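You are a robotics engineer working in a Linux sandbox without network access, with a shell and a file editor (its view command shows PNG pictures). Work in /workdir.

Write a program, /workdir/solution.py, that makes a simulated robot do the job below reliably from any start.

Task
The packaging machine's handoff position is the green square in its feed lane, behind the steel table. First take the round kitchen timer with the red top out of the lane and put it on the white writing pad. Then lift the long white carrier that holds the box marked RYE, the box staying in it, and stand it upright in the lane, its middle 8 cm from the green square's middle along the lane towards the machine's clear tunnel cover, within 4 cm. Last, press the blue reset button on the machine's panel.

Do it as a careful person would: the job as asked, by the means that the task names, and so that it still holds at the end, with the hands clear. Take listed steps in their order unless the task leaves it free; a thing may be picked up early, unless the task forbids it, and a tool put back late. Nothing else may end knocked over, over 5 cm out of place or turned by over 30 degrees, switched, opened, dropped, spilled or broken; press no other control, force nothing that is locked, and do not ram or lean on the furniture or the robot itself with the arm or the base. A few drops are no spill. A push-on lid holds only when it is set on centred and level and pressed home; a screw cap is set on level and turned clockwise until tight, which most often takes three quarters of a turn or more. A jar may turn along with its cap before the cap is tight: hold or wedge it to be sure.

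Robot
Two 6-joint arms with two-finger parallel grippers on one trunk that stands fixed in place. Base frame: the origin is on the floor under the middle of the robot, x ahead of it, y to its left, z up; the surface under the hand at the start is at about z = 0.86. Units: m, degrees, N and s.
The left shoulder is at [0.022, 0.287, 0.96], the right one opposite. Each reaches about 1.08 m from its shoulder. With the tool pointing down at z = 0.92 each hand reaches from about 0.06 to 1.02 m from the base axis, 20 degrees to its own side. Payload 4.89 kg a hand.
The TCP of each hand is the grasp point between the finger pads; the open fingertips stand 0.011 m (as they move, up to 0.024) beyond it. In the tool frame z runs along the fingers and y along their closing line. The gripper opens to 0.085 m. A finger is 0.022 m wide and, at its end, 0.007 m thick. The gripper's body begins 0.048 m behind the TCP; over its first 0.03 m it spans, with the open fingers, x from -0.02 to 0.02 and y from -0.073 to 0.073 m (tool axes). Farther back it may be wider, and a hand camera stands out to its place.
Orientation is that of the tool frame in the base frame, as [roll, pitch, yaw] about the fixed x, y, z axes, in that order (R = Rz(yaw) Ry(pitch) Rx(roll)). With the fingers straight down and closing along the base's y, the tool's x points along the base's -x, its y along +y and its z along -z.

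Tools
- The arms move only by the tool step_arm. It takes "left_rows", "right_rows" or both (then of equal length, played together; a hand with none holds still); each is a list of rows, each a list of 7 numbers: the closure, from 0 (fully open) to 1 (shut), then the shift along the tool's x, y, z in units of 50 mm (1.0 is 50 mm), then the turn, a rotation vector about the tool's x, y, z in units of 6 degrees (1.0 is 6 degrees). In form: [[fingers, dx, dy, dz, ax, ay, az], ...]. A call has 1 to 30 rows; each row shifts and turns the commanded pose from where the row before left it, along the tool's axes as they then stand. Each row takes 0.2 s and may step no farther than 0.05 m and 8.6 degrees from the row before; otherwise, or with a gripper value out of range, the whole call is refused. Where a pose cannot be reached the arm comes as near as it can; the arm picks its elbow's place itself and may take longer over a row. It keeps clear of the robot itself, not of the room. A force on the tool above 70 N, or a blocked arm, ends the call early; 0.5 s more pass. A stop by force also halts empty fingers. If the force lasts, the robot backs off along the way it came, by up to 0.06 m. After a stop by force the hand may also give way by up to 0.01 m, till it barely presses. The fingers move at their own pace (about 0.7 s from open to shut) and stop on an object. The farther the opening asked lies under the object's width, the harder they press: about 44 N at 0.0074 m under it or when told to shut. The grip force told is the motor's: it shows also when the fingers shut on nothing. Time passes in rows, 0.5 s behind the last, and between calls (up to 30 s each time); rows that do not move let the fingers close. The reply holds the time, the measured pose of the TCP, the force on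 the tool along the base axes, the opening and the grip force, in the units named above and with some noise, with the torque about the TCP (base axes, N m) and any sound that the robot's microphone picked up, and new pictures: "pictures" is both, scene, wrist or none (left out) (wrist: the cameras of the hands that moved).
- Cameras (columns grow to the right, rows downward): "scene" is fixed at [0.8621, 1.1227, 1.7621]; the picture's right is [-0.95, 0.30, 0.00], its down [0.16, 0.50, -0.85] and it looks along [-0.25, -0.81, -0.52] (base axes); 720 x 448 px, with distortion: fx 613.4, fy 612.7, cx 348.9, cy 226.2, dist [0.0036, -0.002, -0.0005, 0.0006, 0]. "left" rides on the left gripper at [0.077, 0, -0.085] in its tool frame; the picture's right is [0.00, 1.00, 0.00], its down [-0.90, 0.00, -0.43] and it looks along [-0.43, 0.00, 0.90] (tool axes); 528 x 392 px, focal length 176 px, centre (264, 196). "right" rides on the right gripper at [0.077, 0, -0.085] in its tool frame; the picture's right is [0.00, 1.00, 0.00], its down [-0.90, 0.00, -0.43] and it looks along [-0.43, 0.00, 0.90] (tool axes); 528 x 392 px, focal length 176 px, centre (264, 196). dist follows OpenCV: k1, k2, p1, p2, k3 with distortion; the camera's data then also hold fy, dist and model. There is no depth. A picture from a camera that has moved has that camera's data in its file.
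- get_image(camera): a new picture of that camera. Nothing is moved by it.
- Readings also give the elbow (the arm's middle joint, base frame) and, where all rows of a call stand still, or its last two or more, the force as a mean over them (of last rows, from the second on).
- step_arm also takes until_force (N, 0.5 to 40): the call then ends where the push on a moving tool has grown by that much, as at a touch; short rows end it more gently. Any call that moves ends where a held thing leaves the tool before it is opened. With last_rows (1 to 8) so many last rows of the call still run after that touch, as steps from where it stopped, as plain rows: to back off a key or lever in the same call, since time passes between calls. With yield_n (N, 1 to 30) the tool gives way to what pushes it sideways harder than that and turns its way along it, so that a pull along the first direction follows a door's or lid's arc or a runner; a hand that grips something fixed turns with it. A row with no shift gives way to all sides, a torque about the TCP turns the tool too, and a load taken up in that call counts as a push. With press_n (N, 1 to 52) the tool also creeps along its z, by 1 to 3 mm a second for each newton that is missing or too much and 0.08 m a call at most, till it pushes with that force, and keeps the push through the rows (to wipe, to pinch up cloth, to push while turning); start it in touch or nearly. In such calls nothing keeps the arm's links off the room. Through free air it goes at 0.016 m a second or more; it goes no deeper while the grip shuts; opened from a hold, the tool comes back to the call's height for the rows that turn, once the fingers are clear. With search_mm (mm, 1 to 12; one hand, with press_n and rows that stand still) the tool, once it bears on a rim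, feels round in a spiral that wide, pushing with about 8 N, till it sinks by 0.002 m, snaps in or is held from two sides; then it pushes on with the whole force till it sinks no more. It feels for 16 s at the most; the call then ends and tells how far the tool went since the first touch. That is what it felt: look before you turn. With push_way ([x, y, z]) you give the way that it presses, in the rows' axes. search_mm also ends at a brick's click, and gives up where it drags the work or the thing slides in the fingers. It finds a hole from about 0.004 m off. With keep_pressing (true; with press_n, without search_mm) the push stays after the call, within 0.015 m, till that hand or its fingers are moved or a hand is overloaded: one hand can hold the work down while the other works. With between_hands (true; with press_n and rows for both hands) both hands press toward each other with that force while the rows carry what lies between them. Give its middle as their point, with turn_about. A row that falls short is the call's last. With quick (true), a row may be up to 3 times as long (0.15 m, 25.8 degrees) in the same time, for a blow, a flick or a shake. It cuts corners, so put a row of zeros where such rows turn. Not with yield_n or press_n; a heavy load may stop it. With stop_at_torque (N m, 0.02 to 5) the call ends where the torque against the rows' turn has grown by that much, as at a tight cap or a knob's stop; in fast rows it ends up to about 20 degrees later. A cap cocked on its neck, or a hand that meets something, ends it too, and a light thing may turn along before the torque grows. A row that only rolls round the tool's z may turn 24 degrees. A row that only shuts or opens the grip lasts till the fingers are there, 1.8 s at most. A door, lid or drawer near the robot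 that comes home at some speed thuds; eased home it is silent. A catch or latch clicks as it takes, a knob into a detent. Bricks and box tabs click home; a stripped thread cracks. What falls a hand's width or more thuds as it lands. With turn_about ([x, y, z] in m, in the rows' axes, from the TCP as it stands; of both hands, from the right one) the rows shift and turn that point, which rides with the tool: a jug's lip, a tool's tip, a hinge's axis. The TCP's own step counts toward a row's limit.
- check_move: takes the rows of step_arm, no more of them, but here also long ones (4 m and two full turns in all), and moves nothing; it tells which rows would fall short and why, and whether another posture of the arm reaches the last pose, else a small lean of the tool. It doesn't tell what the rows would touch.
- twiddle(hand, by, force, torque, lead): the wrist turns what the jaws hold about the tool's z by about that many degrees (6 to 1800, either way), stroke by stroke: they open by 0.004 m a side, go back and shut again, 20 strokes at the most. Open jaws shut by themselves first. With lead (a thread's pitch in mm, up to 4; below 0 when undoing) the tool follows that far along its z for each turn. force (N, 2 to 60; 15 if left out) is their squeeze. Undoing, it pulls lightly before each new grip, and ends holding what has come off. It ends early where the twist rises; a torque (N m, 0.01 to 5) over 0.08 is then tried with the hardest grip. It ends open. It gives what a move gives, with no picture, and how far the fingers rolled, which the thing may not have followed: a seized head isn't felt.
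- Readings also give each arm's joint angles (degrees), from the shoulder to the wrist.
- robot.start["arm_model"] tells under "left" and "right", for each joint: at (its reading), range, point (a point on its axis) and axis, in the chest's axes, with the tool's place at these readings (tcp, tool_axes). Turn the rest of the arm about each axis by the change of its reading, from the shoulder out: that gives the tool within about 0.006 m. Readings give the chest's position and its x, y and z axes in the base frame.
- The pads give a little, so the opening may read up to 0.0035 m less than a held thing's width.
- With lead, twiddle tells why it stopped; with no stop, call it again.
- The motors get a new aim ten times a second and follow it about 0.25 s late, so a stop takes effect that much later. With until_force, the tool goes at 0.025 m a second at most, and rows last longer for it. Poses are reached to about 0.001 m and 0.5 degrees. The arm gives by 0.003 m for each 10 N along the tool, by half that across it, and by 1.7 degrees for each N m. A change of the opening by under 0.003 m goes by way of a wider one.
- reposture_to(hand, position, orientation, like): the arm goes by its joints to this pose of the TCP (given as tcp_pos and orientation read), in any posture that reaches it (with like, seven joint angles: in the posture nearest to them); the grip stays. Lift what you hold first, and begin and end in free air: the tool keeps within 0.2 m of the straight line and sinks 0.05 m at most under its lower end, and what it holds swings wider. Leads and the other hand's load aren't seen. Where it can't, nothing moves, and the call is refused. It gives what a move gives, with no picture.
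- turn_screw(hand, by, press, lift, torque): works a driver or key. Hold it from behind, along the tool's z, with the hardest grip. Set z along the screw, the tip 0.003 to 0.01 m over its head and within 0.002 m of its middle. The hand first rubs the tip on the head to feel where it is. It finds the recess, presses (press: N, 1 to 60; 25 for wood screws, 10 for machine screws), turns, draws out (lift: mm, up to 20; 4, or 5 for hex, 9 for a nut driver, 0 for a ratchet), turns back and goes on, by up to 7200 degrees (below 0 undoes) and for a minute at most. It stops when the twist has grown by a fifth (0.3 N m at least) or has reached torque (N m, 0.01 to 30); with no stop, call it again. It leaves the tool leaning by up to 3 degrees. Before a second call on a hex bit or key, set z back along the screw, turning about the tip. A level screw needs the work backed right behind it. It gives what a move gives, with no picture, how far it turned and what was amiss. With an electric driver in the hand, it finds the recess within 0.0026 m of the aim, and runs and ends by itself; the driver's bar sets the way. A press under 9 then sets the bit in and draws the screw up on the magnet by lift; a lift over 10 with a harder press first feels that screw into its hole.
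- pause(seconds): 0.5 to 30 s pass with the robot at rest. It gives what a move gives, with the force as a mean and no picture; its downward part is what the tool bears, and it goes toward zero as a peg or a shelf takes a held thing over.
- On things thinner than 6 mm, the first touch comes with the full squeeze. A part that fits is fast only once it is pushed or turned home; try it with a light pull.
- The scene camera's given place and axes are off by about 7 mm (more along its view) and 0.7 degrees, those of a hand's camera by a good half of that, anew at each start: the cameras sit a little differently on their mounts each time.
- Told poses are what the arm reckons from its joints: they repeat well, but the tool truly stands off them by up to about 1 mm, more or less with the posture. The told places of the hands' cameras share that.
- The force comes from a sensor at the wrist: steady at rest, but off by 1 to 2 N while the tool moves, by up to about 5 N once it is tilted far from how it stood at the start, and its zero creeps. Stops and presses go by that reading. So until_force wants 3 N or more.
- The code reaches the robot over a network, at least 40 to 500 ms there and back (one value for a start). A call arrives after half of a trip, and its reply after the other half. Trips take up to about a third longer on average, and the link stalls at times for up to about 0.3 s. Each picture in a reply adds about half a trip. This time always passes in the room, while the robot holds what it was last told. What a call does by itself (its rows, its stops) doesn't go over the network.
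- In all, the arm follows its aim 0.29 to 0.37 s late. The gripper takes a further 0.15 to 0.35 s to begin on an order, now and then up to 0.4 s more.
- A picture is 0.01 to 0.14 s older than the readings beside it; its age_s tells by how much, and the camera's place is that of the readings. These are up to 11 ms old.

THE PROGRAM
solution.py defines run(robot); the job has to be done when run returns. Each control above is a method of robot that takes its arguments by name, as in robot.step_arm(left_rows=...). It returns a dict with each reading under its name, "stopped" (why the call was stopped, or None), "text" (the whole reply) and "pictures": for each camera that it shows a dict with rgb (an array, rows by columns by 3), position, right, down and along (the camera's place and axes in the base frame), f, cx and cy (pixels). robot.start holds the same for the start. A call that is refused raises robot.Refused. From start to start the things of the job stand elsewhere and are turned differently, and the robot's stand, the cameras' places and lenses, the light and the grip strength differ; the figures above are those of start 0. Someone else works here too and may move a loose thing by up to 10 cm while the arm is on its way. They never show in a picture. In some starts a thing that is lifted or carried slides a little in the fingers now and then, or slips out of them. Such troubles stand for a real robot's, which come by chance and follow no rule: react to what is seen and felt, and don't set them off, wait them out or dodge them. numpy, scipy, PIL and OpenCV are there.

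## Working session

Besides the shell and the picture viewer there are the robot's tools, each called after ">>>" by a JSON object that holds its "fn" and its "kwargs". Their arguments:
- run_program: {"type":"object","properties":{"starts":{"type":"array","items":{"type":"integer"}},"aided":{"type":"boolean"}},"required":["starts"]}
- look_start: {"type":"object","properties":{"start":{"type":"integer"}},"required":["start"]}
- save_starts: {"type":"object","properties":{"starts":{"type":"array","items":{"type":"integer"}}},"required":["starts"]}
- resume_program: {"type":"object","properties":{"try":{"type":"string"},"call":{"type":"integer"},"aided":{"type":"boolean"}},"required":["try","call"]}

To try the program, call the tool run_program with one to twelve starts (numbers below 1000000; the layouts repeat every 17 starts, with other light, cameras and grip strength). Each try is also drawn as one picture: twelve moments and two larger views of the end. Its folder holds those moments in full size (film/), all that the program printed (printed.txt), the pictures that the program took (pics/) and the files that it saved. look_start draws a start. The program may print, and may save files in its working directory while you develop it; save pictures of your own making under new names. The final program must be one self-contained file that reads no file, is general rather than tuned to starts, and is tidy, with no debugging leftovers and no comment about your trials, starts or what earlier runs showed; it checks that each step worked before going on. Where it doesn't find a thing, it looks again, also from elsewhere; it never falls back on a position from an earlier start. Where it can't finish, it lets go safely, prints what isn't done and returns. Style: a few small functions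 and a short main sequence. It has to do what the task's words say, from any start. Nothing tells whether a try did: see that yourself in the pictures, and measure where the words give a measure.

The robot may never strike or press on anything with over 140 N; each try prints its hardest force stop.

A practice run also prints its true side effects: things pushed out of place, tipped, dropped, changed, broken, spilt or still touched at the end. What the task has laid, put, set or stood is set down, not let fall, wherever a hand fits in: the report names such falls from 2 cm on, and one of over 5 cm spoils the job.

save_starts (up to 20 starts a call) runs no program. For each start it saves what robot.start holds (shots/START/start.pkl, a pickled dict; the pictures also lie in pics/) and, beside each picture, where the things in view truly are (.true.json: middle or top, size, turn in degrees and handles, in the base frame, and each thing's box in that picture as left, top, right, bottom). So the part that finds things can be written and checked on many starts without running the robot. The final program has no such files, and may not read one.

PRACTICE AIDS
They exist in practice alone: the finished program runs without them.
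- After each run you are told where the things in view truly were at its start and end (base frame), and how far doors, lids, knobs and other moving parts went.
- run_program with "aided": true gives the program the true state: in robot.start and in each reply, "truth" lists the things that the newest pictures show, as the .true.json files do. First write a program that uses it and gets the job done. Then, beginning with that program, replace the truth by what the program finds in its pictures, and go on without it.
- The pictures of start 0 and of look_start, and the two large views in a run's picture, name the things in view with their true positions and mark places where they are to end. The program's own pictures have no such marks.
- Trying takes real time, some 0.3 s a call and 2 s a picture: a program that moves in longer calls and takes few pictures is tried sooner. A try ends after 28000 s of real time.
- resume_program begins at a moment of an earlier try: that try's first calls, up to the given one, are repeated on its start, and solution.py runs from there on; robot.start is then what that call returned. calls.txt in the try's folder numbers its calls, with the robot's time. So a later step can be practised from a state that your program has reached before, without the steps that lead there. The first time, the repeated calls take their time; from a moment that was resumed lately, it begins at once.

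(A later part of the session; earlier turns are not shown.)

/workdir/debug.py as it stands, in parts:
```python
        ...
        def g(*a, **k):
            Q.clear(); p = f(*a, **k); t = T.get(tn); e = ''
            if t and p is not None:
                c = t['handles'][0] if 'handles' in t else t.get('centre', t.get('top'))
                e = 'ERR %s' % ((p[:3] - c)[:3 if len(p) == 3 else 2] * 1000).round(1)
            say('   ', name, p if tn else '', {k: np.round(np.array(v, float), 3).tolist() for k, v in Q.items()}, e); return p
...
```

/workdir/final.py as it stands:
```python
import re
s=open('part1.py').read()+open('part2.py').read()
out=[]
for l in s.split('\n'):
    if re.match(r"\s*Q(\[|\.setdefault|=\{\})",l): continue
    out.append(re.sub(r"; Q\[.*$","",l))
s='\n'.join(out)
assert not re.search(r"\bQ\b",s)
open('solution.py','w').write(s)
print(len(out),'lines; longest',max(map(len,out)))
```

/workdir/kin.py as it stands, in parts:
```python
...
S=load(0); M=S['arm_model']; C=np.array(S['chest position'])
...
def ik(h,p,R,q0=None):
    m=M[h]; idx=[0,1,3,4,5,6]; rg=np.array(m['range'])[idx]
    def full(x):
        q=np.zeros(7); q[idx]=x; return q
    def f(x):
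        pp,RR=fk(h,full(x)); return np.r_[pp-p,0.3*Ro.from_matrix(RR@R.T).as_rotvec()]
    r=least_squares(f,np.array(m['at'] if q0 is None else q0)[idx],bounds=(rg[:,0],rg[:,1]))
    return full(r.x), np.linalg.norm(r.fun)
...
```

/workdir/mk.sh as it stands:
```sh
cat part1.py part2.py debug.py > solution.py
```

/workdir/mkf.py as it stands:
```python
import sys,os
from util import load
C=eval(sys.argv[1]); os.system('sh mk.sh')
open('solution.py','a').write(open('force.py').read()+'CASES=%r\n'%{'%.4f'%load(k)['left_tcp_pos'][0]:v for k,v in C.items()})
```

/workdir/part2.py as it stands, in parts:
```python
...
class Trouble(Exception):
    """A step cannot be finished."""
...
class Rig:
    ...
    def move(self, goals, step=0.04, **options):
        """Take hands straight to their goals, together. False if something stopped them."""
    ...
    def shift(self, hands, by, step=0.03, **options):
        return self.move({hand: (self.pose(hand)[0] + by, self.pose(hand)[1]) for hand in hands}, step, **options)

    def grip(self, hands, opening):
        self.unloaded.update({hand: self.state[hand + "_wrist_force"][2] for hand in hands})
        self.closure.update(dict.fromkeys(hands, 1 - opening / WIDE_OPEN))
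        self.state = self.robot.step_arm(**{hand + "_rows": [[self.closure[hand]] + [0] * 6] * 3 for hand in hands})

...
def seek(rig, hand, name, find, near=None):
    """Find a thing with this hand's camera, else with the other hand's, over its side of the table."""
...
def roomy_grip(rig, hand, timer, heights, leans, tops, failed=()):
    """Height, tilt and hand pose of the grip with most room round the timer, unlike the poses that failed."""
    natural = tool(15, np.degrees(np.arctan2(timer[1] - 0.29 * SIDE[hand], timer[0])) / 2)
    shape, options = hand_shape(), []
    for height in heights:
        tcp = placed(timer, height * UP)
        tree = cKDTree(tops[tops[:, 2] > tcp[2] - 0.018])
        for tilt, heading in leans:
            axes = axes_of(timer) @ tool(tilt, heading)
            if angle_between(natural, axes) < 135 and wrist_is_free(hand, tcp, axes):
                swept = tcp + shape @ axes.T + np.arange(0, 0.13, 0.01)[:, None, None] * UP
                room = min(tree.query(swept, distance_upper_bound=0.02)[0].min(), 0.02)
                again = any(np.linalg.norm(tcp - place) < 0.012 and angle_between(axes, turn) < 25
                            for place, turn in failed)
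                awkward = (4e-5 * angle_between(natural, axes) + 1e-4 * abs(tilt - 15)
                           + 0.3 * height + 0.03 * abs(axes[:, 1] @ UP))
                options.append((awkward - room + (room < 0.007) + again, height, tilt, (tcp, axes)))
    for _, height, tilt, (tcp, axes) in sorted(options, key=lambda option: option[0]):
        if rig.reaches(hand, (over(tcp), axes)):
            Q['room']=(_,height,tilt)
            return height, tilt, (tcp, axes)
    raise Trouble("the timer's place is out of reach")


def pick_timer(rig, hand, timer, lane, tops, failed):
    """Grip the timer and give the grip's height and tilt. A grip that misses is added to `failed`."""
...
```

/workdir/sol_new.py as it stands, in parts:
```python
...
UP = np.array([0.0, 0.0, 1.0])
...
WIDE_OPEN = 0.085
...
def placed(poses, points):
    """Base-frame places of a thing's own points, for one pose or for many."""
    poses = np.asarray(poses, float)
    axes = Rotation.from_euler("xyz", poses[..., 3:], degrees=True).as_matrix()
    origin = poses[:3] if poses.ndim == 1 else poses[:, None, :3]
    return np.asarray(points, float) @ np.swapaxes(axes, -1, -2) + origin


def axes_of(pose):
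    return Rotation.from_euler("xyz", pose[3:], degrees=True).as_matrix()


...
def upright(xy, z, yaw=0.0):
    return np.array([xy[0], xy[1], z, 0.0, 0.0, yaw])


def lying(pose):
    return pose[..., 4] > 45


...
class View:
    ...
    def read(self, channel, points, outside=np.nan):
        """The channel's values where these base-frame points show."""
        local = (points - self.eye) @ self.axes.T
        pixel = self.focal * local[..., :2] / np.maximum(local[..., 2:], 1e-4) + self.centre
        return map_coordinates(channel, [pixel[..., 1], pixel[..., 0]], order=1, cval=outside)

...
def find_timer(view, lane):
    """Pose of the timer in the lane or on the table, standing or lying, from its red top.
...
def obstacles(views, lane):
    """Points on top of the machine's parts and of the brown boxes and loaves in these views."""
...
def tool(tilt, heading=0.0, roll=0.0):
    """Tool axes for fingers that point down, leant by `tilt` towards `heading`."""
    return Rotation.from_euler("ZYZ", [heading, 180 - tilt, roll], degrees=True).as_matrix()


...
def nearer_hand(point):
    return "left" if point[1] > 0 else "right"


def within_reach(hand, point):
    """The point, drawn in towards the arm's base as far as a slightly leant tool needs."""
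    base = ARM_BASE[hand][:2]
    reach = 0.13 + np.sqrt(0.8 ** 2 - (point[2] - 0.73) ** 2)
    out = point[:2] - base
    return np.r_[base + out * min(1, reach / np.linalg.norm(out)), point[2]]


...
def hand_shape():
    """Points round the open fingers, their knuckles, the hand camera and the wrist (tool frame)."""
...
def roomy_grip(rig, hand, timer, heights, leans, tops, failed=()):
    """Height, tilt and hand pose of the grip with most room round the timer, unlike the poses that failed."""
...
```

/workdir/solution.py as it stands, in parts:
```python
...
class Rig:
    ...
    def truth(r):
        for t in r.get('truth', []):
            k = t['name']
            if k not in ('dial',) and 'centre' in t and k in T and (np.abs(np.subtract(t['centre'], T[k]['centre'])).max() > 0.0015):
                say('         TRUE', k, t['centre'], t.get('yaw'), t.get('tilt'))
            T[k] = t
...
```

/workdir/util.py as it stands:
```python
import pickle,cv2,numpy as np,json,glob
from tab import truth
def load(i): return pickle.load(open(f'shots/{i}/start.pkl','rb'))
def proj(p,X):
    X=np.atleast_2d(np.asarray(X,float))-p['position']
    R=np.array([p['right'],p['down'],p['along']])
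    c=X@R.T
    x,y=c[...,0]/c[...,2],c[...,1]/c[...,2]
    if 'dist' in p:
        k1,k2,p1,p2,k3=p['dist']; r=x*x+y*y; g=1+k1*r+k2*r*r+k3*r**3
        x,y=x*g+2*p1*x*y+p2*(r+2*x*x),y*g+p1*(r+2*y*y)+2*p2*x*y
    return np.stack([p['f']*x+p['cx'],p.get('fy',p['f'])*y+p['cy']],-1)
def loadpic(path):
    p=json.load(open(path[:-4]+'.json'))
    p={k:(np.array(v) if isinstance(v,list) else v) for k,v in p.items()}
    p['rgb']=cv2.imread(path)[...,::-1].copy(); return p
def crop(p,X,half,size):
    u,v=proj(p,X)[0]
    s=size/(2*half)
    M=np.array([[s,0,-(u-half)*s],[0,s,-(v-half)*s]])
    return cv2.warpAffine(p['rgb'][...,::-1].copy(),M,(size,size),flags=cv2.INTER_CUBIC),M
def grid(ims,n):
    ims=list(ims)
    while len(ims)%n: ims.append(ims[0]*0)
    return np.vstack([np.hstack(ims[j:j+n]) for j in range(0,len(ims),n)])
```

```bash
cd /workdir && python3 final.py && grep -v "^    find_lane\|get_image" runs/034_start316/log.txt | sed -n 1,110p | cut -c1-200
```

```text
791 lines; longest 116
1 50.2 l [0.4501, 0.5499, 1.2201] [-180    0 -180] F [0.6, -0.7, -0.1] M [0.09, 0.09, -0.01] w 0.0853 0.1
    find_pad [  0.2888  -0.1224   0.868    0.       0.     137.3219] {'pad': [1.59, 0.74, 0.65, 0.49]} ERR [-13.2 -28.4]
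3 55.1 r [0.2995, -0.121, 1.1604] [-180    8  180] F [-0.1, -0.2, 0.9] M [0.0, 0.02, 0.01] w 0.0853 0.1
    find_pad [  0.3     -0.0925   0.868    0.       0.     136.776 ] {'pad': [2.41, 1.63]} ERR [-2.   1.5]
    find_carrier [ 0.5347 -0.2791  0.86    0.      0.     -0.2116] {'rye': [0.179], 'carrier': [0.499]} ERR [-10.3 -27.1]
6 59.6 r [0.496, -0.2782, 1.1598] [-180    8 -180] F [0.2, 0.3, -0.3] M [-0.05, 0.01, 0.0] w 0.0853 0.1
    find_carrier [ 0.5441 -0.2509  0.86    0.      0.      0.1326] {'rye': [0.208], 'carrier': [0.757]} ERR [-0.9  1.1]
9 64.6 r [0.8196, -0.2979, 1.1611] [ 180    8 -180] F [-0.2, 0.6, 0.5] M [-0.12, -0.03, -0.02] w 0.0853 0.0
11 66.7 r [0.8202, -0.2692, 1.1599] [ 180    8 -180] F [-0.3, -0.2, 1.0] M [0.05, -0.02, 0.03] w 0.0853 0.0
    find_timer [  0.9189  -0.2463   0.931    0.      90.     -76.0553] {'timer': [[0.13, 0.751, 0.338, 0.001]]} ERR [-4.1 15.7]
13 69.0 r [0.8473, -0.2533, 1.1606] [ 180    8 -180] F [-0.2, 0.2, 0.3] M [-0.04, -0.03, 0.01] w 0.0853 0.1
15 71.8 r [0.9202, -0.3486, 1.0503] [ 180   15 -180] F [-1.9, -0.1, 0.5] M [-0.02, -0.24, 0.0] w 0.0853 0.0
    find_timer [  0.9221  -0.2453   0.931    0.      90.     -81.474 ] {'timer': [[0.298, 0.836, 0.48, 0.001]]} ERR [-0.9 16.7]
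17 check right hand would fall short: row 1 (row 1: joint 3 at its end (1 is at the shoulder); short by 0.055 m and 66.0 degrees; no clear 
18 check right hand would fall short: row 1 (row 1: joint 3 at its end (1 is at the shoulder); short by 0.043 m and 48.0 degrees; no clear 
19 check right hand would fall short: row 1 (row 1: joint 3 at its end (1 is at the shoulder); short by 0.023 m and 24.0 degrees; no clear 
    roomy_grip  {'room': [1.018, 0.03, -50.0]} 
21 78.6 r [0.9258, -0.2767, 1.0089] [180  39 -84] F [2.1, -0.8, 0.3] M [0.02, 0.27, 0.15] w 0.0853 0.0
22 82.8 r [0.9261, -0.275, 0.9457] [-180   40  -81] F [1.8, -0.5, 2.3] M [0.01, 0.21, 0.19] w 0.0853 0.3
     ! stopped in row 16 (right hand): the force on the tool changed by as much as was asked; the commanded pose now 
23 84.5 r [0.926, -0.275, 0.9458] [-180   40  -82] F [1.9, -0.5, 3.1] M [-0.02, 0.21, 0.21] w 0.0853 0.0
24 86.3 r [0.9253, -0.2743, 0.9919] [-180   40  -82] F [1.7, -0.8, 0.1] M [0.05, 0.23, 0.12] w 0.0853 0.0
     ! right hand out of reach, approached as far as the arm can: row 3 (row 3: joint 3 at its end (1 is at the shoul
25 87.6 r [0.923, -0.2747, 1.0024] [-180   40  -82] F [3.0, -0.2, 0.1] M [-0.04, 0.38, 0.25] w 0.0853 0.0
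     ! right hand out of reach, approached as far as the arm can: row 1 (row 1: joint 3 at its end (1 is at the shoul
26 91.7 r [0.82, -0.2752, 1.1598] [-180    8  180] F [-0.4, -0.1, -0.4] M [0.02, -0.05, 0.0] w 0.0853 0.0
    find_timer [  0.9205  -0.2466   0.931    0.      90.     -79.5766] {'timer': [[0.146, 0.762, 0.415, 0.001]]} ERR [-2.5 15.4]
28 94.0 r [0.8469, -0.2536, 1.1607] [-180    8  180] F [-0.5, -0.4, 0.5] M [0.06, -0.07, 0.02] w 0.0853 0.0
30 97.0 r [0.9205, -0.3498, 1.049] [180  15 180] F [-0.5, 0.6, 1.4] M [-0.09, -0.02, -0.03] w 0.0853 0.1
    find_timer [  0.9211  -0.2456   0.931    0.      90.     -81.258 ] {'timer': [[0.303, 0.837, 0.481, 0.001]]} ERR [-1.9 16.4]
32 check right hand would fall short: row 1 (row 1: joint 3 at its end (1 is at the shoulder); short by 0.055 m and 66.0 degrees; no clear 
33 check right hand would fall short: row 1 (row 1: joint 3 at its end (1 is at the shoulder); short by 0.043 m and 48.0 degrees; no clear 
34 check right hand would fall short: row 1 (row 1: joint 3 at its end (1 is at the shoulder); short by 0.019 m and 20.0 degrees; no clear 
    roomy_grip  {'room': [1.021, 0.03, 55.0]} 
36 103.6 r [0.9255, -0.2747, 1.01] [160 -33 110] F [1.2, 0.1, 1.4] M [-0.15, 0.21, 0.07] w 0.0853 0.0
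37 107.9 r [0.9255, -0.2754, 0.9323] [160 -34 110] F [0.4, 0.2, 5.7] M [-0.17, 0.11, 0.15] w 0.0853 0.3
38 110.7 r [0.9274, -0.2771, 0.9409] [159 -33 110] F [4.8, -3.1, 19.0] M [0.17, -0.24, 0.03] w 0.062 32.3
         TRUE kitchen timer [0.928, -0.26, 0.931] 7.0 90
39 112.4 r [0.9268, -0.2748, 0.9994] [161 -34 109] F [1.9, -0.5, -1.2] M [-0.05, 0.27, 0.14] w 0.062 31.8
         TRUE kitchen timer [0.927, -0.258, 0.989] 8.0 90
40 116.8 r [0.9131, -0.2797, 1.0459] [ 180   35 -160] F [-1.8, 0.3, 0.5] M [-0.12, 0.0, -0.1] w 0.0617 31.0
         TRUE kitchen timer [0.918, -0.278, 1.026] 134.0 19
41 119.5 r [0.7366, -0.2783, 1.0461] [-180   35 -160] F [-1.6, 0.1, 0.4] M [-0.09, 0.02, -0.06] w 0.0617 31.0
         TRUE kitchen timer [0.742, -0.277, 1.026] 134.0 19
42 123.1 r [0.6685, -0.0039, 1.0467] [-180   35 -160] F [-1.1, 0.0, 0.9] M [-0.08, 0.11, -0.03] w 0.0617 31.4
         TRUE kitchen timer [0.674, -0.002, 1.027] 134.0 20
43 126.4 r [0.4184, -0.0044, 1.0467] [-180   35 -160] F [-1.5, 0.7, 0.6] M [-0.15, 0.05, -0.09] w 0.0617 31.2
         TRUE kitchen timer [0.423, -0.003, 1.026] 134.0 20
44 128.9 r [0.3, -0.0921, 1.0797] [ 180   35 -160] F [-2.2, 0.0, -0.2] M [-0.07, -0.1, -0.06] w 0.0617 30.8
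         TRUE kitchen timer [0.305, -0.09, 1.06] 134.0 20
    find_pad None {'pad': [1.0, 0.56]} 
    find_pad [  0.289   -0.1227   0.868    0.       0.     137.0724] {'pad': [1.63, 0.63, 0.59, 0.41]} ERR [-13.  -28.7]
    roomy_grip  {'room': [-0.006, 0.032, 40.0]} 
48 133.4 r [0.2892, -0.1227, 1.0503] [-180   40  162] F [-4.2, 0.5, 0.2] M [0.02, -0.27, 0.09] w 0.0617 30.7
         TRUE kitchen timer [0.296, -0.125, 1.031] 97.0 15
49 135.3 r [0.2886, -0.1228, 0.9705] [180  40 162] F [-3.6, 1.0, 0.7] M [-0.03, -0.16, 0.04] w 0.0617 30.7
         TRUE kitchen timer [0.295, -0.125, 0.951] 97.0 15
50 139.8 r [0.2878, -0.1218, 0.9106] [180  40 162] F [-4.1, 1.9, 1.0] M [-0.11, -0.31, 0.0] w 0.0617 30.6
     ! stopped in row 17 (right hand): the force on the tool changed by as much as was asked; the commanded pose now 
         TRUE kitchen timer [0.294, -0.124, 0.891] 97.0 13
51 141.1 r [0.2873, -0.1216, 0.9098] [180  41 162] F [-7.3, 0.6, 11.1] M [-0.25, -0.42, -0.05] w 0.0617 31.4
52 144.0 r [0.2874, -0.1215, 0.9097] [180  41 162] F [-4.4, 1.6, 2.3] M [-0.12, -0.27, -0.01] w 0.0853 0.1
         TRUE kitchen timer [0.294, -0.124, 0.885] 100.0 0
53 146.5 r [0.2896, -0.1226, 1.0761] [180  40 162] F [-5.0, 1.3, 1.4] M [-0.1, -0.43, 0.03] w 0.0853 0.1
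54 149.0 r [0.2998, -0.1221, 1.1605] [ 180    8 -180] F [-0.5, -0.2, 0.5] M [0.01, -0.04, 0.01] w 0.0853 0.0
    find_timer [ 0.2938 -0.124   0.864   0.      0.      0.    ] {'timer': [[0.797, 0.0, 0.0, 0.0]]} ERR [-0.2 -0. ]
56 151.1 r [0.3, -0.124, 1.1593] [-180    8 -180] F [-0.3, 0.0, 0.7] M [0.0, -0.04, 0.0] w 0.0853 0.1
    find_pad [  0.3001  -0.0924   0.868    0.       0.     136.7134] {'pad': [2.36, 1.6]} ERR [-1.9  1.6]
58 156.3 l [0.5393, -0.0621, 1.1244] [-180   30  180] F [-0.5, 0.4, 2.4] M [-0.02, 0.08, -0.09] w 0.0853 0.1
58 156.3 r [0.54, -0.4365, 1.1397] [-180   15 -180] F [-1.5, 0.1, 0.6] M [-0.03, -0.17, -0.01] w 0.0853 0.0
59 158.5 l [0.5401, -0.0613, 1.0502] [-180   30  180] F [-0.9, 0.0, 2.3] M [0.03, 0.02, -0.05] w 0.0285 0.2
59 158.5 r [0.54, -0.436, 1.063] [-180   15 -180] F [-0.7, -0.1, 1.5] M [-0.01, -0.04, 0.02] w 0.0276 0.1
    find_carrier [ 0.5445 -0.2521  0.86    0.      0.     -0.0548] {'rye': [0.199, 0.263], 'carrier': [0.438, 0.438, 0.438]} ERR [-0.5 -0.1]
62 163.4 l [0.5403, -0.0629, 1.0257] [-180   30 -180] F [-0.5, 1.0, 2.8] M [-0.08, 0.12, -0.12] w 0.0285 0.1
62 163.4 r [0.5401, -0.4368, 1.0382] [-180   15 -180] F [-0.9, 1.0, 0.7] M [-0.15, -0.11, -0.03] w 0.0276 0.1
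63 167.6 l [0.5409, -0.0631, 0.9546] [ 180   30 -180] F [-0.8, 0.2, 2.8] M [0.02, 0.09, -0.07] w 0.0285 0.0
63 167.6 r [0.5402, -0.4368, 0.9683] [-180   15  180] F [-1.4, 0.0, 1.4] M [0.0, -0.14, 0.0] w 0.0276 0.0
64 170.0 l [0.5409, -0.0629, 0.9545] [ 180   30 -180] F [1.0, 1.1, 2.3] M [-0.01, -0.39, -0.11] w 0.0081 33.0
64 170.0 r [0.54, -0.4369, 0.9682] [-180   15  180] F [-2.8, -0.2, 4.1] M [-0.02, 0.44, 0.13] w 0.0081 32.5
65 171.7 l [0.5411, -0.0631, 0.9892] [180  30 180] F [-1.1, 2.3, -3.6] M [0.15, 0.0, -0.1] w 0.0081 32.4
65 171.7 r [0.5401, -0.4371, 1.0024] [180  15 180] F [-1.2, -2.2, -5.0] M [0.05, -0.12, 0.14] w 0.0081 32.6
         TRUE walled loaf carrier [0.545, -0.253, 0.964] 0.0 0
         TRUE small rye bread box [0.55, -0.251, 0.954] -90.0 0
66 173.6 l [0.5399, -0.0013, 0.9911] [-180   30  180] F [-1.2, 2.1, -3.0] M [0.1, 0.08, -0.22] w 0.0081 32.9
66 173.6 r [0.5408, -0.3755, 1.0028] [-180   15 -180] F [-0.3, -2.5, -4.5] M [-0.03, -0.08, 0.08] w 0.0081 33.2
         TRUE walled loaf carrier [0.545, -0.191, 0.964] 0.0 0
         TRUE small rye bread box [0.55, -0.19, 0.956] -90.0 0
67 176.2 l [0.6772, 0.0, 0.9902] [-180   30 -180] F [-0.1, 0.0, -3.1] M [-0.03, 0.22, -0.14] w 0.0081 32.9
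67 176.2 r [0.6786, -0.374, 1.0036] [ 180   15 -180] F [-1.1, 0.9, -4.5] M [-0.16, -0.2, 0.18] w 0.0081 32.5
         TRUE walled loaf carrier [0.683, -0.19, 0.963] 0.0 1
         TRUE small rye bread box [0.688, -0.188, 0.954] -90.0 1
68 178.1 l [0.678, -0.0007, 1.0694] [ 180   30 -180] F [-1.4, -0.3, -2.6] M [0.04, -0.14, -0.19] w 0.0081 32.5
68 178.1 r [0.678, -0.3747, 1.0829] [ 180   15 -180] F [-0.4, 0.8, -4.7] M [-0.16, 0.12, 0.02] w 0.0081 32.4
         TRUE walled loaf carrier [0.683, -0.19, 1.042] 0.0 1
         TRUE small rye bread box [0.688, -0.189, 1.033] -90.0 1
69 181.4 l [0.8717, -0.0009, 1.069] [ 180   30 -180] F [-1.3, 1.0, -2.7] M [0.11, -0.25, 0.1] w 0.0081 32.5
69 181.4 r [0.8729, -0.3749, 1.0841] [ 180   15 -180] F [-1.3, -0.6, -4.0] M [-0.17, 0.16, 0.1] w 0.0081 33.2
         TRUE walled loaf carrier [0.877, -0.191, 1.041] 0.0 0
         TRUE small rye bread box [0.882, -0.189, 1.032] -90.0 0
70 186.6 l [0.8709, -0.0007, 0.9981] [ 180   29 -180] F [-0.2, 1.7, -3.3] M [0.07, -0.06, -0.12] w 0.0081 32.9
70 186.6 r [0.8729, -0.3749, 1.012] [-180   15 -180] F [0.4, -1.0, -2.6] M [-0.16, 0.26, 0.01] w 0.0081 33.0
     ! stopped in row 21 (left hand): the force on the tool changed by as much as was asked; the commanded pose now l
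         TRUE walled loaf carrier [0.877, -0.19, 0.969] 0.0 0
         TRUE small rye bread box [0.882, -0.189, 0.96] -90.0 0
71 187.9 l [0.8704, -0.0004, 0.998] [-180   29 -180] F [-0.2, 3.4, 5.4] M [0.04, 0.36, -0.07] w 0.0081 33.0
71 187.9 r [0.8729, -0.3746, 1.0119] [-180   15 -180] F [1.0, -0.2, 5.4] M [-0.16, 0.36, 0.12] w 0.0081 32.6
72 191.0 l [0.8707, -0.0005, 0.9979] [ 180   29 -180] F [-0.4, -0.2, 2.6] M [0.07, 0.11, -0.06] w 0.0276 0.0
72 191.0 r [0.8728, -0.3747, 1.0119] [ 180   15 -180] F [-0.5, 0.6, 1.0] M [-0.08, -0.03, -0.01] w 0.0276 0.0
73 192.9 l [0.8692, -0.0011, 1.0752] [-180   30  180] F [-0.9, 0.0, 1.7] M [0.04, -0.02, -0.06] w 0.0276 0.1
73 192.9 r [0.8726, -0.3743, 1.0749] [ 180   15 -180] F [-0.2, -0.3, 0.3] M [0.03, -0.02, -0.01] w 0.0276 0.1
```

View /workdir/runs/034_start316/film.png

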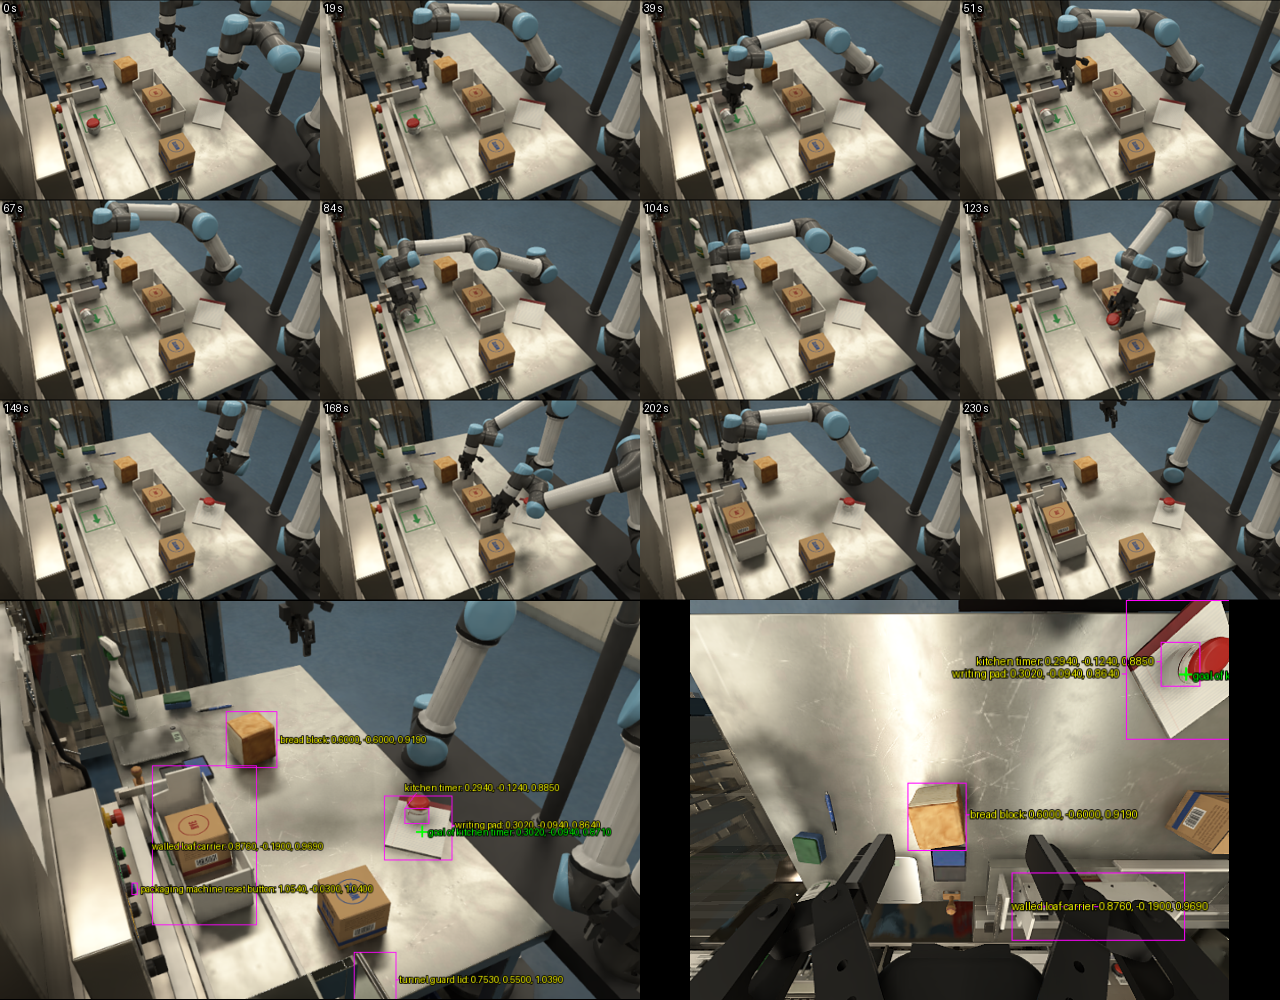

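```bash
cd /workdir && cat > ly5.py <<'E'
import sys, itertools, importlib
from kin import *
from multiprocessing import Pool
import sol_new as S
class Rig:
    def __init__(s,p): s.p=p
    def reaches(s,h,g):
        p,A=s.p; rv=Ro.from_matrix(A.T@g[1]).as_rotvec(); q=None
        for u in np.linspace(0,1,7):
            q,e=ik(h,p+u*(g[0]-p),A@Ro.from_rotvec(u*rv).as_matrix(),q)
            if e>0.0005 and u>0: return False
        return True
def one(a):
    ly,x,dy,yaw,back=a
    lane=S.upright([0.88,ly],0.9); tops=S.obstacles([],lane)
    foot=S.placed(S.upright([x,ly+dy],0.931,yaw),[-0.03,0,0]); t=np.r_[foot,0,90,yaw]
    h=S.nearer_hand(t); spot=S.placed(t,0.1*S.UP)
    p=S.within_reach(h,np.array([spot[0]+0.05,spot[1],S.HOVER_Z]))-[back,0,0]
    try: _,tl,(tcp,ax)=S.roomy_grip(Rig((p,S.tool(15))),h,t,*S.LYING_GRIPS,tops)
    except S.Trouble: return None
    sw=tcp+S.hand_shape()@ax.T
    tree=S.cKDTree(tops[tops[:,2]>tcp[2]-0.018])
    return tl,tree.query(sw+np.arange(0,0.13,0.01)[:,None,None]*S.UP)[0].min(),sw[:,2].min()-0.9
if __name__=='__main__':
  for back in eval(sys.argv[1]):
    print('back',back, one((-0.27,0.9265,-0.005,-81.4,back)))
    for ly,dy in ((-0.32,-0.07),(-0.27,0),(-0.22,0.1),(-0.07,0.05)):
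      for x in (0.87,0.91,0.925,0.938):
        with Pool(2) as p: r=p.map(one,[(ly,x,dy,yaw,back) for yaw in range(0,360,30)])
        print('%5.2f %.3f'%(ly+dy,x),' '.join('     --    ' if k is None else '%4d/%2d/%2d '%(k[0],min(k[1],0.099)*1000,k[2]*1000) for k in r))
E
time python3 ly5.py "[0,0.05,0.1]"
```

```text
back 0 (55, np.float64(0.0025404471168855533), np.float64(0.0024915902550520785))
-0.39 0.870   90/19/ 6    70/26/ 3    70/34/16    40/29/15   -50/41/15   -50/21/15   -70/17/ 3   -90/19/ 6    90/28/20    90/43/20    90/28/20   115/16/16 
-0.39 0.910   90/19/ 6    90/19/ 6    90/11/20    70/ 9/16    70/11/16   -50/21/15   -70/17/ 3   -90/19/ 6    70/ 9/16    70/ 8/16    90/11/20   115/16/16 
-0.39 0.925   90/19/ 6    90/ 9/20    90/ 1/20    70/ 3/16    55/ 3/15   -70/ 9/16   -70/17/ 3   -90/ 9/20    55/ 2/15    70/ 3/16    90/ 1/20    90/ 9/20 
-0.39 0.938  115/17/ 3   115/ 3/16   115/ 2/16    40/ 5/ 2   -50/ 3/15   -50/ 2/15   -70/18/ 3   -50/ 2/15    70/ 3/16    70/ 5/ 3   115/ 4/16   115/ 3/16 
-0.27 0.870   90/77/20    90/58/20    90/43/20    55/32/15    55/49/15   -50/59/15   -70/77/16   -70/56/16    55/36/15    40/21/15    70/34/16    90/58/20 
-0.27 0.910   90/49/20    90/25/20    90/11/20    90/10/20    70/10/16   -50/21/15   -70/46/16   -70/23/16    55/ 9/15    70/ 8/16    90/11/20    90/25/20 
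-0.27 0.925  115/30/16   115/ 8/16   115/ 1/16   115/ 2/16    55/ 2/15   -70/ 9/16   -70/31/16   -70/ 9/16    55/ 2/15    55/ 2/15   115/ 3/16   115/ 8/16 
-0.27 0.938  115/17/16   115/ 4/16   115/ 3/16   115/ 4/16    55/ 4/15   -70/ 3/16   -70/18/16   -70/ 4/16    55/ 2/15   -50/ 3/15   115/ 4/16   115/ 3/16 
-0.12 0.870   90/69/20    90/44/20    90/43/20    90/43/20    55/37/15   -70/33/16   -70/49/16   -70/33/16   -50/48/15    55/32/15    90/43/20    90/58/20 
-0.12 0.910  115/30/16   115/22/16   115/10/16   115/ 8/16   -50/ 9/15   -70/23/16   -70/39/16   -70/23/16    70/10/16    55/ 7/15    70/11/ 3   115/22/16 
-0.12 0.925  115/30/16   115/ 8/16   115/ 2/16    90/ 4/ 6    70/ 4/ 3   -70/ 9/16   -70/31/16   -70/ 9/16    55/ 2/15   -50/ 2/15    90/ 4/ 6   115/ 8/16 
-0.12 0.938  115/17/16   115/ 3/16   115/ 4/16    90/ 5/ 6   -50/ 3/ 2   -70/ 4/16   -70/18/16   -70/ 3/16   -50/ 4/15   -50/ 3/15    90/ 4/ 6   115/ 4/16 
-0.02 0.870  115/66/16   115/62/16   115/49/16   115/35/16    55/40/ 2   -70/35/16   -50/54/15   -70/63/16    55/51/ 2   115/35/16   115/23/16   115/24/16 
-0.02 0.910  115/45/16   115/23/16   115/10/16    90/ 9/ 6   -50/14/ 2   -50/21/15   -50/44/15   -70/23/16       --      115/ 8/ 3   115/10/16   115/23/16 
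-0.02 0.925  115/30/16   115/ 9/16   115/ 3/16   115/ 3/ 3    70/ 3/ 3   -50/ 7/15   -50/29/15   -70/ 9/16       --      115/ 3/ 3   115/ 2/16   115/12/ 3 
-0.02 0.938  115/17/16   115/ 3/16   115/ 4/16   115/ 5/ 3       --      -50/ 2/15   -50/16/15   -70/ 4/16       --      115/ 5/ 3   115/ 1/ 3   115/ 6/ 3 
back 0.05 (55, np.float64(0.0025404471168855533), np.float64(0.0024915902550520785))
-0.39 0.870   90/19/ 6    70/26/ 3    70/34/16    40/29/15   -50/41/15   -50/21/15   -70/17/ 3   -90/19/ 6    90/28/20    90/43/20    90/28/20   115/16/16 
-0.39 0.910   90/19/ 6    90/19/ 6    90/11/20    70/ 9/16    70/11/16   -50/21/15   -70/17/ 3   -90/19/ 6    70/ 9/16    70/ 8/16    90/11/20   115/16/16 
-0.39 0.925   90/19/ 6    90/ 9/20    90/ 1/20    70/ 3/16    55/ 3/15   -70/ 9/16   -70/17/ 3   -90/ 9/20    55/ 2/15    55/ 2/15    90/ 1/20    90/ 9/20 
-0.39 0.938  115/17/ 3   115/ 3/16   115/ 2/16    40/ 5/ 2   -50/ 3/15   -50/ 2/15   -70/18/ 3   -50/ 2/15    70/ 3/16    70/ 5/ 3   115/ 4/16   115/ 3/16 
-0.27 0.870   90/77/20    90/58/20    90/43/20    55/32/15    55/49/15   -50/59/15   -70/77/16   -70/56/16    55/36/15    40/21/15    70/34/16    90/58/20 
-0.27 0.910   90/49/20    90/25/20    90/11/20    90/10/20    70/10/16   -50/21/15   -70/46/16   -70/23/16    55/ 9/15    70/ 8/16    90/11/20    90/25/20 
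-0.27 0.925  115/30/16   115/ 8/16   115/ 1/16    40/ 4/ 2    55/ 2/15   -70/ 9/16   -70/31/16   -70/ 9/16    55/ 2/15    40/ 3/15   115/ 3/16   115/ 8/16 
-0.27 0.938  115/17/16   115/ 4/16   115/ 3/16   115/ 4/16    55/ 4/15   -70/ 3/16   -70/18/16   -70/ 4/16    55/ 2/15    55/ 4/15   115/ 4/16   115/ 3/16 
-0.12 0.870   90/69/20    90/44/20    90/43/20    90/43/20    55/37/15   -70/33/16   -70/49/16   -70/33/16   -50/48/15    55/32/15    90/43/20    90/58/20 
-0.12 0.910  115/30/16   115/22/16   115/10/16   115/ 8/16   -50/ 9/15   -70/23/16   -70/39/16   -70/23/16    70/10/16    55/ 7/15    55/13/ 2   115/22/16 
-0.12 0.925  115/30/16   115/ 8/16   115/ 2/16    90/ 4/ 6    70/ 4/ 3   -70/ 9/16   -70/31/16   -70/ 9/16    55/ 2/15    55/ 2/15    90/ 4/ 6   115/ 8/16 
-0.12 0.938  115/17/16   115/ 3/16   115/ 4/16    90/ 5/ 6   -50/ 3/ 2   -70/ 4/16   -70/18/16   -70/ 3/16   -50/ 4/15   -50/ 3/15    90/ 4/ 6   115/ 4/16 
-0.02 0.870  115/66/16   115/62/16   115/49/16   115/35/16    55/40/ 2   -70/35/16   -50/54/15   -70/63/16    55/51/ 2   115/35/16   115/23/16   115/24/16 
-0.02 0.910  115/45/16   115/23/16   115/10/16    90/ 9/ 6    55/14/ 2   -50/21/15   -50/44/15   -70/23/16       --      115/ 8/ 3   115/10/16   115/23/16 
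-0.02 0.925  115/30/16   115/ 9/16   115/ 3/16   115/ 3/ 3    70/ 3/ 3   -50/ 7/15   -50/29/15   -70/ 9/16       --      115/ 3/ 3   115/ 2/16   115/12/ 3 
-0.02 0.938  115/17/16   115/ 3/16   115/ 4/16   115/ 5/ 3       --      -50/ 2/15   -50/16/15   -70/ 4/16       --      115/ 5/ 3   115/ 1/ 3   115/ 6/ 3 
back 0.1 (55, np.float64(0.0025404471168855533), np.float64(0.0024915902550520785))
-0.39 0.870   90/19/ 6    70/26/ 3    70/34/16    40/29/15   -50/41/15   -50/21/15   -70/17/ 3   -90/19/ 6    90/28/20    90/43/20    90/28/20   115/16/16 
-0.39 0.910   90/19/ 6    90/19/ 6    90/11/20    70/ 9/16    70/11/16   -50/21/15   -70/17/ 3   -90/19/ 6    70/ 9/16    70/ 8/16    90/11/20   115/16/16 
-0.39 0.925   90/19/ 6    90/ 9/20    90/ 1/20    40/ 2/15    55/ 3/15   -70/ 9/16   -70/17/ 3   -90/ 9/20    55/ 2/15    40/ 1/15    90/ 1/20    90/ 9/20 
-0.39 0.938  115/17/ 3   115/ 3/16   115/ 2/16    40/ 5/ 2   -50/ 3/15   -50/ 2/15   -70/18/ 3   -50/ 2/15    70/ 3/16    70/ 5/ 3   115/ 4/16   115/ 3/16 
-0.27 0.870   90/77/20    90/58/20    90/43/20    40/29/15    55/49/15   -50/59/15   -70/77/16   -70/56/16    55/36/15    40/21/15    70/34/16    90/58/20 
-0.27 0.910   90/49/20    90/25/20    90/11/20    90/10/20    70/10/16   -50/21/15   -70/46/16   -70/23/16    55/ 9/15    70/ 8/16    90/11/20    90/25/20 
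-0.27 0.925  115/30/16   115/ 8/16   115/ 1/16    40/ 4/ 2    55/ 2/15   -70/ 9/16   -70/31/16   -70/ 9/16    55/ 2/15    40/ 3/15   115/ 3/16   115/ 8/16 
-0.27 0.938  115/17/16   115/ 4/16   115/ 3/16   115/ 4/16    55/ 4/15   -70/ 3/16   -70/18/16   -70/ 4/16    55/ 2/15    55/ 4/15   115/ 4/16   115/ 3/16 
-0.12 0.870   90/69/20    90/44/20    90/43/20    90/43/20    55/37/15   -70/33/16   -70/49/16   -70/33/16   -50/48/15    55/32/15    90/43/20    90/58/20 
-0.12 0.910  115/30/16   115/22/16   115/10/16   115/ 8/16    40/ 9/15   -70/23/16   -70/39/16   -70/23/16    70/10/16    55/ 7/15    55/13/ 2   115/22/16 
-0.12 0.925  115/30/16   115/ 8/16   115/ 2/16    90/ 4/ 6    70/ 4/ 3   -70/ 9/16   -70/31/16   -70/ 9/16    55/ 2/15    55/ 2/15    90/ 4/ 6   115/ 8/16 
-0.12 0.938  115/17/16   115/ 3/16   115/ 4/16    90/ 5/ 6   -50/ 3/ 2   -70/ 4/16   -70/18/16   -70/ 3/16   -50/ 4/15   -50/ 3/15    90/ 4/ 6   115/ 4/16 
-0.02 0.870  115/66/16   115/62/16   115/49/16   115/35/16    55/40/ 2   -70/35/16   -50/54/15   -70/63/16    55/51/ 2   115/35/16   115/23/16   115/24/16 
-0.02 0.910  115/45/16   115/23/16   115/10/16    90/ 9/ 6    55/14/ 2   -50/21/15   -50/44/15   -70/23/16       --      115/ 8/ 3   115/10/16   115/23/16 
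-0.02 0.925  115/30/16   115/ 9/16   115/ 3/16   115/ 3/ 3    70/ 3/ 3   -50/ 7/15   -50/29/15   -70/ 9/16       --      115/ 3/ 3   115/ 2/16   115/12/ 3 
-0.02 0.938  115/17/16   115/ 3/16   115/ 4/16   115/ 5/ 3       --      -50/ 2/15   -50/16/15   -70/ 4/16       --      115/ 5/ 3   115/ 1/ 3   115/ 6/ 3 
real	0m21.541s
user	0m37.711s
sys	0m0.820s
```

```bash
cd /workdir && python3 - <<'E'
s=open('part2.py').read()
s=s.replace('''    shape, options = hand_shape(), []
''','''    shape, lifts, options = hand_shape(), np.arange(0, 0.13, 0.01), []
''')
s=s.replace('''                swept = tcp + shape @ axes.T + np.arange(0, 0.13, 0.01)[:, None, None] * UP
                room = min(tree.query(swept, distance_upper_bound=0.02)[0].min(), 0.02)
''','''                swept = tcp + shape @ axes.T + lifts[:, None, None] * UP
                room = tree.query(swept, distance_upper_bound=0.02)[0].min(1, initial=0.02)
                blocked = (1 + 2 * lying(timer) * lifts[room < 0.007]).max(initial=0)
''')
s=s.replace("awkward - room + (room < 0.007) + again","awkward - room.min() + blocked + again")
open('part2.py','w').write(s)
E
diff v4_part2.py part2.py; python3 final.py; cp solution.py sol_new.py; python3 ly5.py "[0]"
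cat > lay.py <<'E'


# ---- lay the timer on its side first (development only)
def _lay(rig, lane, x, dy, yaw):
    global STANDING_GRIPS
    keep = STANDING_GRIPS; tops = obstacles([], lane)
    for _ in range(3):
        timer = seek(rig, "right", "the timer", lambda view: find_timer(view, lane), lane)
        if lying(timer): break
        STANDING_GRIPS = (0.03,), [(40, h) for h in range(0, 360, 5)]
        ok = pick_timer(rig, "right", timer, lane, tops, []); STANDING_GRIPS = keep
        if ok:
            rig.shift(["right"], 0.05 * UP)
            rig.move({"right": (np.array([0.84, lane[1], 1.0]), tool(40))}, 0.025)
            for dx in np.arange(0, 0.12, 0.01):
                t = np.r_[placed(upright([x - dx, lane[1] + dy], 0.931, yaw), [-0.03, 0, 0]), 0, 90, yaw]
                axes = max((axes_of(t) @ tool(40, s) for s in (-22, 22)), key=lambda a: a[0, 2]); tcp = placed(t, 0.03 * UP)
                if rig.reaches("right", (tcp + 0.05 * UP, axes)): break
            if rig.move({"right": (tcp + 0.05 * UP, axes)}, 0.025):
                rig.move({"right": (tcp + 0.008 * UP, axes)}, 0.01)
        rig.grip(["right"], WIDE_OPEN); rig.shift(["right"], 0.05 * UP); rig.shift(["right"], [-0.1, 0, 0.08])
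    print('laid', timer)
_mt = move_timer
def move_timer(rig, lane, pad, carrier):
    _lay(rig, lane, *CASES['%.4f' % rig.robot.start['left_tcp_pos'][0]])
    _mt(rig, lane, pad, carrier)
    raise Trouble('timer part done')
E
python3 - <<'E'
from util import *
import os
for k in range(17):
    t=truth(k)
    print(k,{n[:12]:np.round(v.get('centre',v.get('top')),2).tolist() for n,v in t.items() if n in('kitchen timer','packaging machine handoff position','packaging machine reset button')})
E
```

```text
167c167
<     shape, options = hand_shape(), []
---
>     shape, lifts, options = hand_shape(), np.arange(0, 0.13, 0.01), []
174,175c174,176
<                 swept = tcp + shape @ axes.T + np.arange(0, 0.13, 0.01)[:, None, None] * UP
<                 room = min(tree.query(swept, distance_upper_bound=0.02)[0].min(), 0.02)
---
>                 swept = tcp + shape @ axes.T + lifts[:, None, None] * UP
>                 room = tree.query(swept, distance_upper_bound=0.02)[0].min(1, initial=0.02)
>                 blocked = (1 + 2 * lying(timer) * lifts[room < 0.007]).max(initial=0)
178,179c179,181
<                 awkward = 4e-5 * angle_between(natural, axes) + 1e-4 * abs(tilt - 15) + 0.3 * height
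<                 options.append((awkward - room + (room < 0.007) + again, height, tilt, (tcp, axes)))
---
>                 awkward = (4e-5 * angle_between(natural, axes) + 1e-4 * abs(tilt - 15)
>                            + 0.3 * height + 0.03 * abs(axes[:, 1] @ UP))
>                 options.append((awkward - room.min() + blocked + again, height, tilt, (tcp, axes)))
792 lines; longest 116
back 0 (55, np.float64(0.0025404471168855533), np.float64(0.0024915902550520785))
-0.39 0.870   90/19/ 6    70/26/ 3    70/34/16    40/29/15   -50/41/15   -50/21/15   -70/17/ 3   -90/19/ 6    90/28/20    90/43/20    90/28/20   115/16/16 
-0.39 0.910   90/19/ 6    90/19/ 6    90/11/20    70/ 9/16    70/11/16   -50/21/15   -70/17/ 3   -90/19/ 6    70/ 9/16    70/ 8/16    90/11/20   115/16/16 
-0.39 0.925   90/19/ 6    90/ 9/20    70/ 3/ 3    40/ 3/ 2    55/ 3/ 2   -70/ 9/16   -70/17/ 3   -90/ 9/20    70/ 3/ 3    90/ 4/ 6    90/ 4/ 6    90/ 9/20 
-0.39 0.938  115/17/ 3    90/ 4/ 6    90/ 5/ 6    90/ 5/ 6    55/ 4/ 2   -50/ 2/15   -70/18/ 3   -90/ 4/ 6    90/ 5/ 6    90/ 5/ 6    90/ 4/ 6   115/ 5/ 3 
-0.27 0.870   90/77/20    90/58/20    90/43/20    55/32/15    55/49/15   -50/59/15   -70/77/16   -70/56/16    55/36/15    40/21/15    70/34/16    90/58/20 
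-0.27 0.910   90/49/20    90/25/20    90/11/20    90/10/20    70/10/16   -50/21/15   -70/46/16   -70/23/16    55/ 9/15    70/ 8/16    90/11/20    90/25/20 
-0.27 0.925  115/30/16   115/ 8/16    90/ 4/ 6    70/ 4/ 3    70/ 4/ 3   -70/ 9/16   -70/31/16   -70/ 9/16    70/ 4/ 3    55/ 3/ 2    70/ 3/ 3   115/ 8/16 
-0.27 0.938  115/17/16    90/ 4/ 6    90/ 4/ 6    90/ 5/ 6    55/ 3/ 2   -70/ 5/ 3   -70/18/16   -70/ 6/ 3    55/ 2/ 2    90/ 5/ 6    90/ 4/ 6    90/ 5/ 6 
-0.12 0.870   90/69/20    90/44/20    90/43/20    90/43/20    55/37/15   -70/33/16   -70/49/16   -70/33/16   -50/48/15    55/32/15    90/43/20    90/58/20 
-0.12 0.910  115/30/16   115/22/16   115/10/16   115/ 8/16   -50/ 9/15   -70/23/16   -70/39/16   -70/23/16    70/10/16    55/ 7/15    70/11/ 3   115/22/16 
-0.12 0.925  115/30/16   115/ 8/16    90/ 4/ 6    90/ 4/ 6    70/ 4/ 3   -70/ 9/16   -70/31/16   -70/ 9/16    70/ 4/ 3    70/ 4/ 3    90/ 4/ 6   115/ 8/16 
-0.12 0.938  115/17/16   115/ 5/ 3   115/ 3/ 3    90/ 5/ 6   -50/ 3/ 2   -70/ 6/ 3   -70/18/16   -70/ 5/ 3    55/ 2/ 2    90/ 5/ 6    90/ 4/ 6    90/ 4/ 6 
-0.02 0.870  115/66/16   115/62/16   115/49/16   115/35/16    55/40/ 2   -70/35/16   -50/54/15   -70/63/16    55/51/ 2   115/35/16   115/23/16   115/24/16 
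-0.02 0.910  115/45/16   115/23/16   115/10/16    90/ 9/ 6   -50/14/ 2   -50/21/15   -50/44/15   -70/23/16       --      115/ 8/ 3   115/10/16   115/23/16 
-0.02 0.925  115/30/16   115/ 9/16   115/ 2/ 3   115/ 3/ 3    70/ 3/ 3   -50/ 7/15   -50/29/15   -70/ 9/16       --      115/ 3/ 3   115/ 2/ 3   115/12/ 3 
-0.02 0.938  115/17/16   115/ 6/ 3   115/ 1/ 3   115/ 5/ 3       --      -70/ 6/ 3   -50/16/15   -70/ 6/ 3       --      115/ 5/ 3   115/ 1/ 3   115/ 6/ 3 
0 {'kitchen time': [0.91, -0.26, 0.92], 'packaging ma': [1.05, 0.02, 1.04]}
1 {'kitchen time': [0.92, -0.29, 0.92], 'packaging ma': [1.05, -0.03, 1.04]}
2 {'kitchen time': [0.91, -0.39, 0.92], 'packaging ma': [1.05, -0.08, 1.04]}
3 {'kitchen time': [0.91, -0.34, 0.92], 'packaging ma': [1.05, -0.03, 1.04]}
4 {'kitchen time': [0.88, -0.29, 0.92], 'packaging ma': [1.05, -0.03, 1.04]}
5 {'kitchen time': [0.92, -0.25, 0.92], 'packaging ma': [1.05, 0.02, 1.04]}
6 {'kitchen time': [0.87, -0.22, 0.92], 'packaging ma': [1.05, -0.03, 1.04]}
7 {'kitchen time': [0.85, -0.27, 0.92], 'packaging ma': [1.05, 0.02, 1.04]}
8 {'kitchen time': [0.86, -0.12, 0.92], 'packaging ma': [1.05, 0.17, 1.04]}
9 {'kitchen time': [0.9, -0.38, 0.92], 'packaging ma': [1.05, -0.08, 1.04]}
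10 {'kitchen time': [0.91, -0.19, 0.92], 'packaging ma': [1.05, -0.03, 1.04]}
11 {'kitchen time': [0.9, -0.39, 0.92], 'packaging ma': [1.05, -0.08, 1.04]}
12 {'kitchen time': [0.83, -0.4, 0.92], 'packaging ma': [1.05, -0.08, 1.04]}
13 {'kitchen time': [0.91, -0.31, 0.92], 'packaging ma': [1.05, -0.03, 1.04]}
14 {'kitchen time': [0.92, -0.27, 0.92], 'packaging ma': [1.05, -0.03, 1.04]}
15 {'kitchen time': [0.83, -0.2, 0.92], 'packaging ma': [1.05, -0.03, 1.04]}
16 {'kitchen time': [0.9, -0.19, 0.92], 'packaging ma': [1.05, 0.02, 1.04]}
```

```bash
cd /workdir && sed 's/force.py/lay.py/' mkf.py > mkl.py && python3 mkl.py "{0:(0.93,0.0,90),1:(0.93,0.0,270),4:(0.93,0.02,120),6:(0.93,0.0,240),8:(0.92,0.0,100),9:(0.93,0.03,290)}" && tail -3 solution.py
```

```text
    _mt(rig, lane, pad, carrier)
    raise Trouble('timer part done')
CASES={'0.4428': (0.93, 0.0, 90), '0.3802': (0.93, 0.0, 270), '0.4606': (0.93, 0.02, 120), '0.3816': (0.93, 0.0, 240), '0.4099': (0.92, 0.0, 100), '0.4575': (0.93, 0.03, 290)}
```

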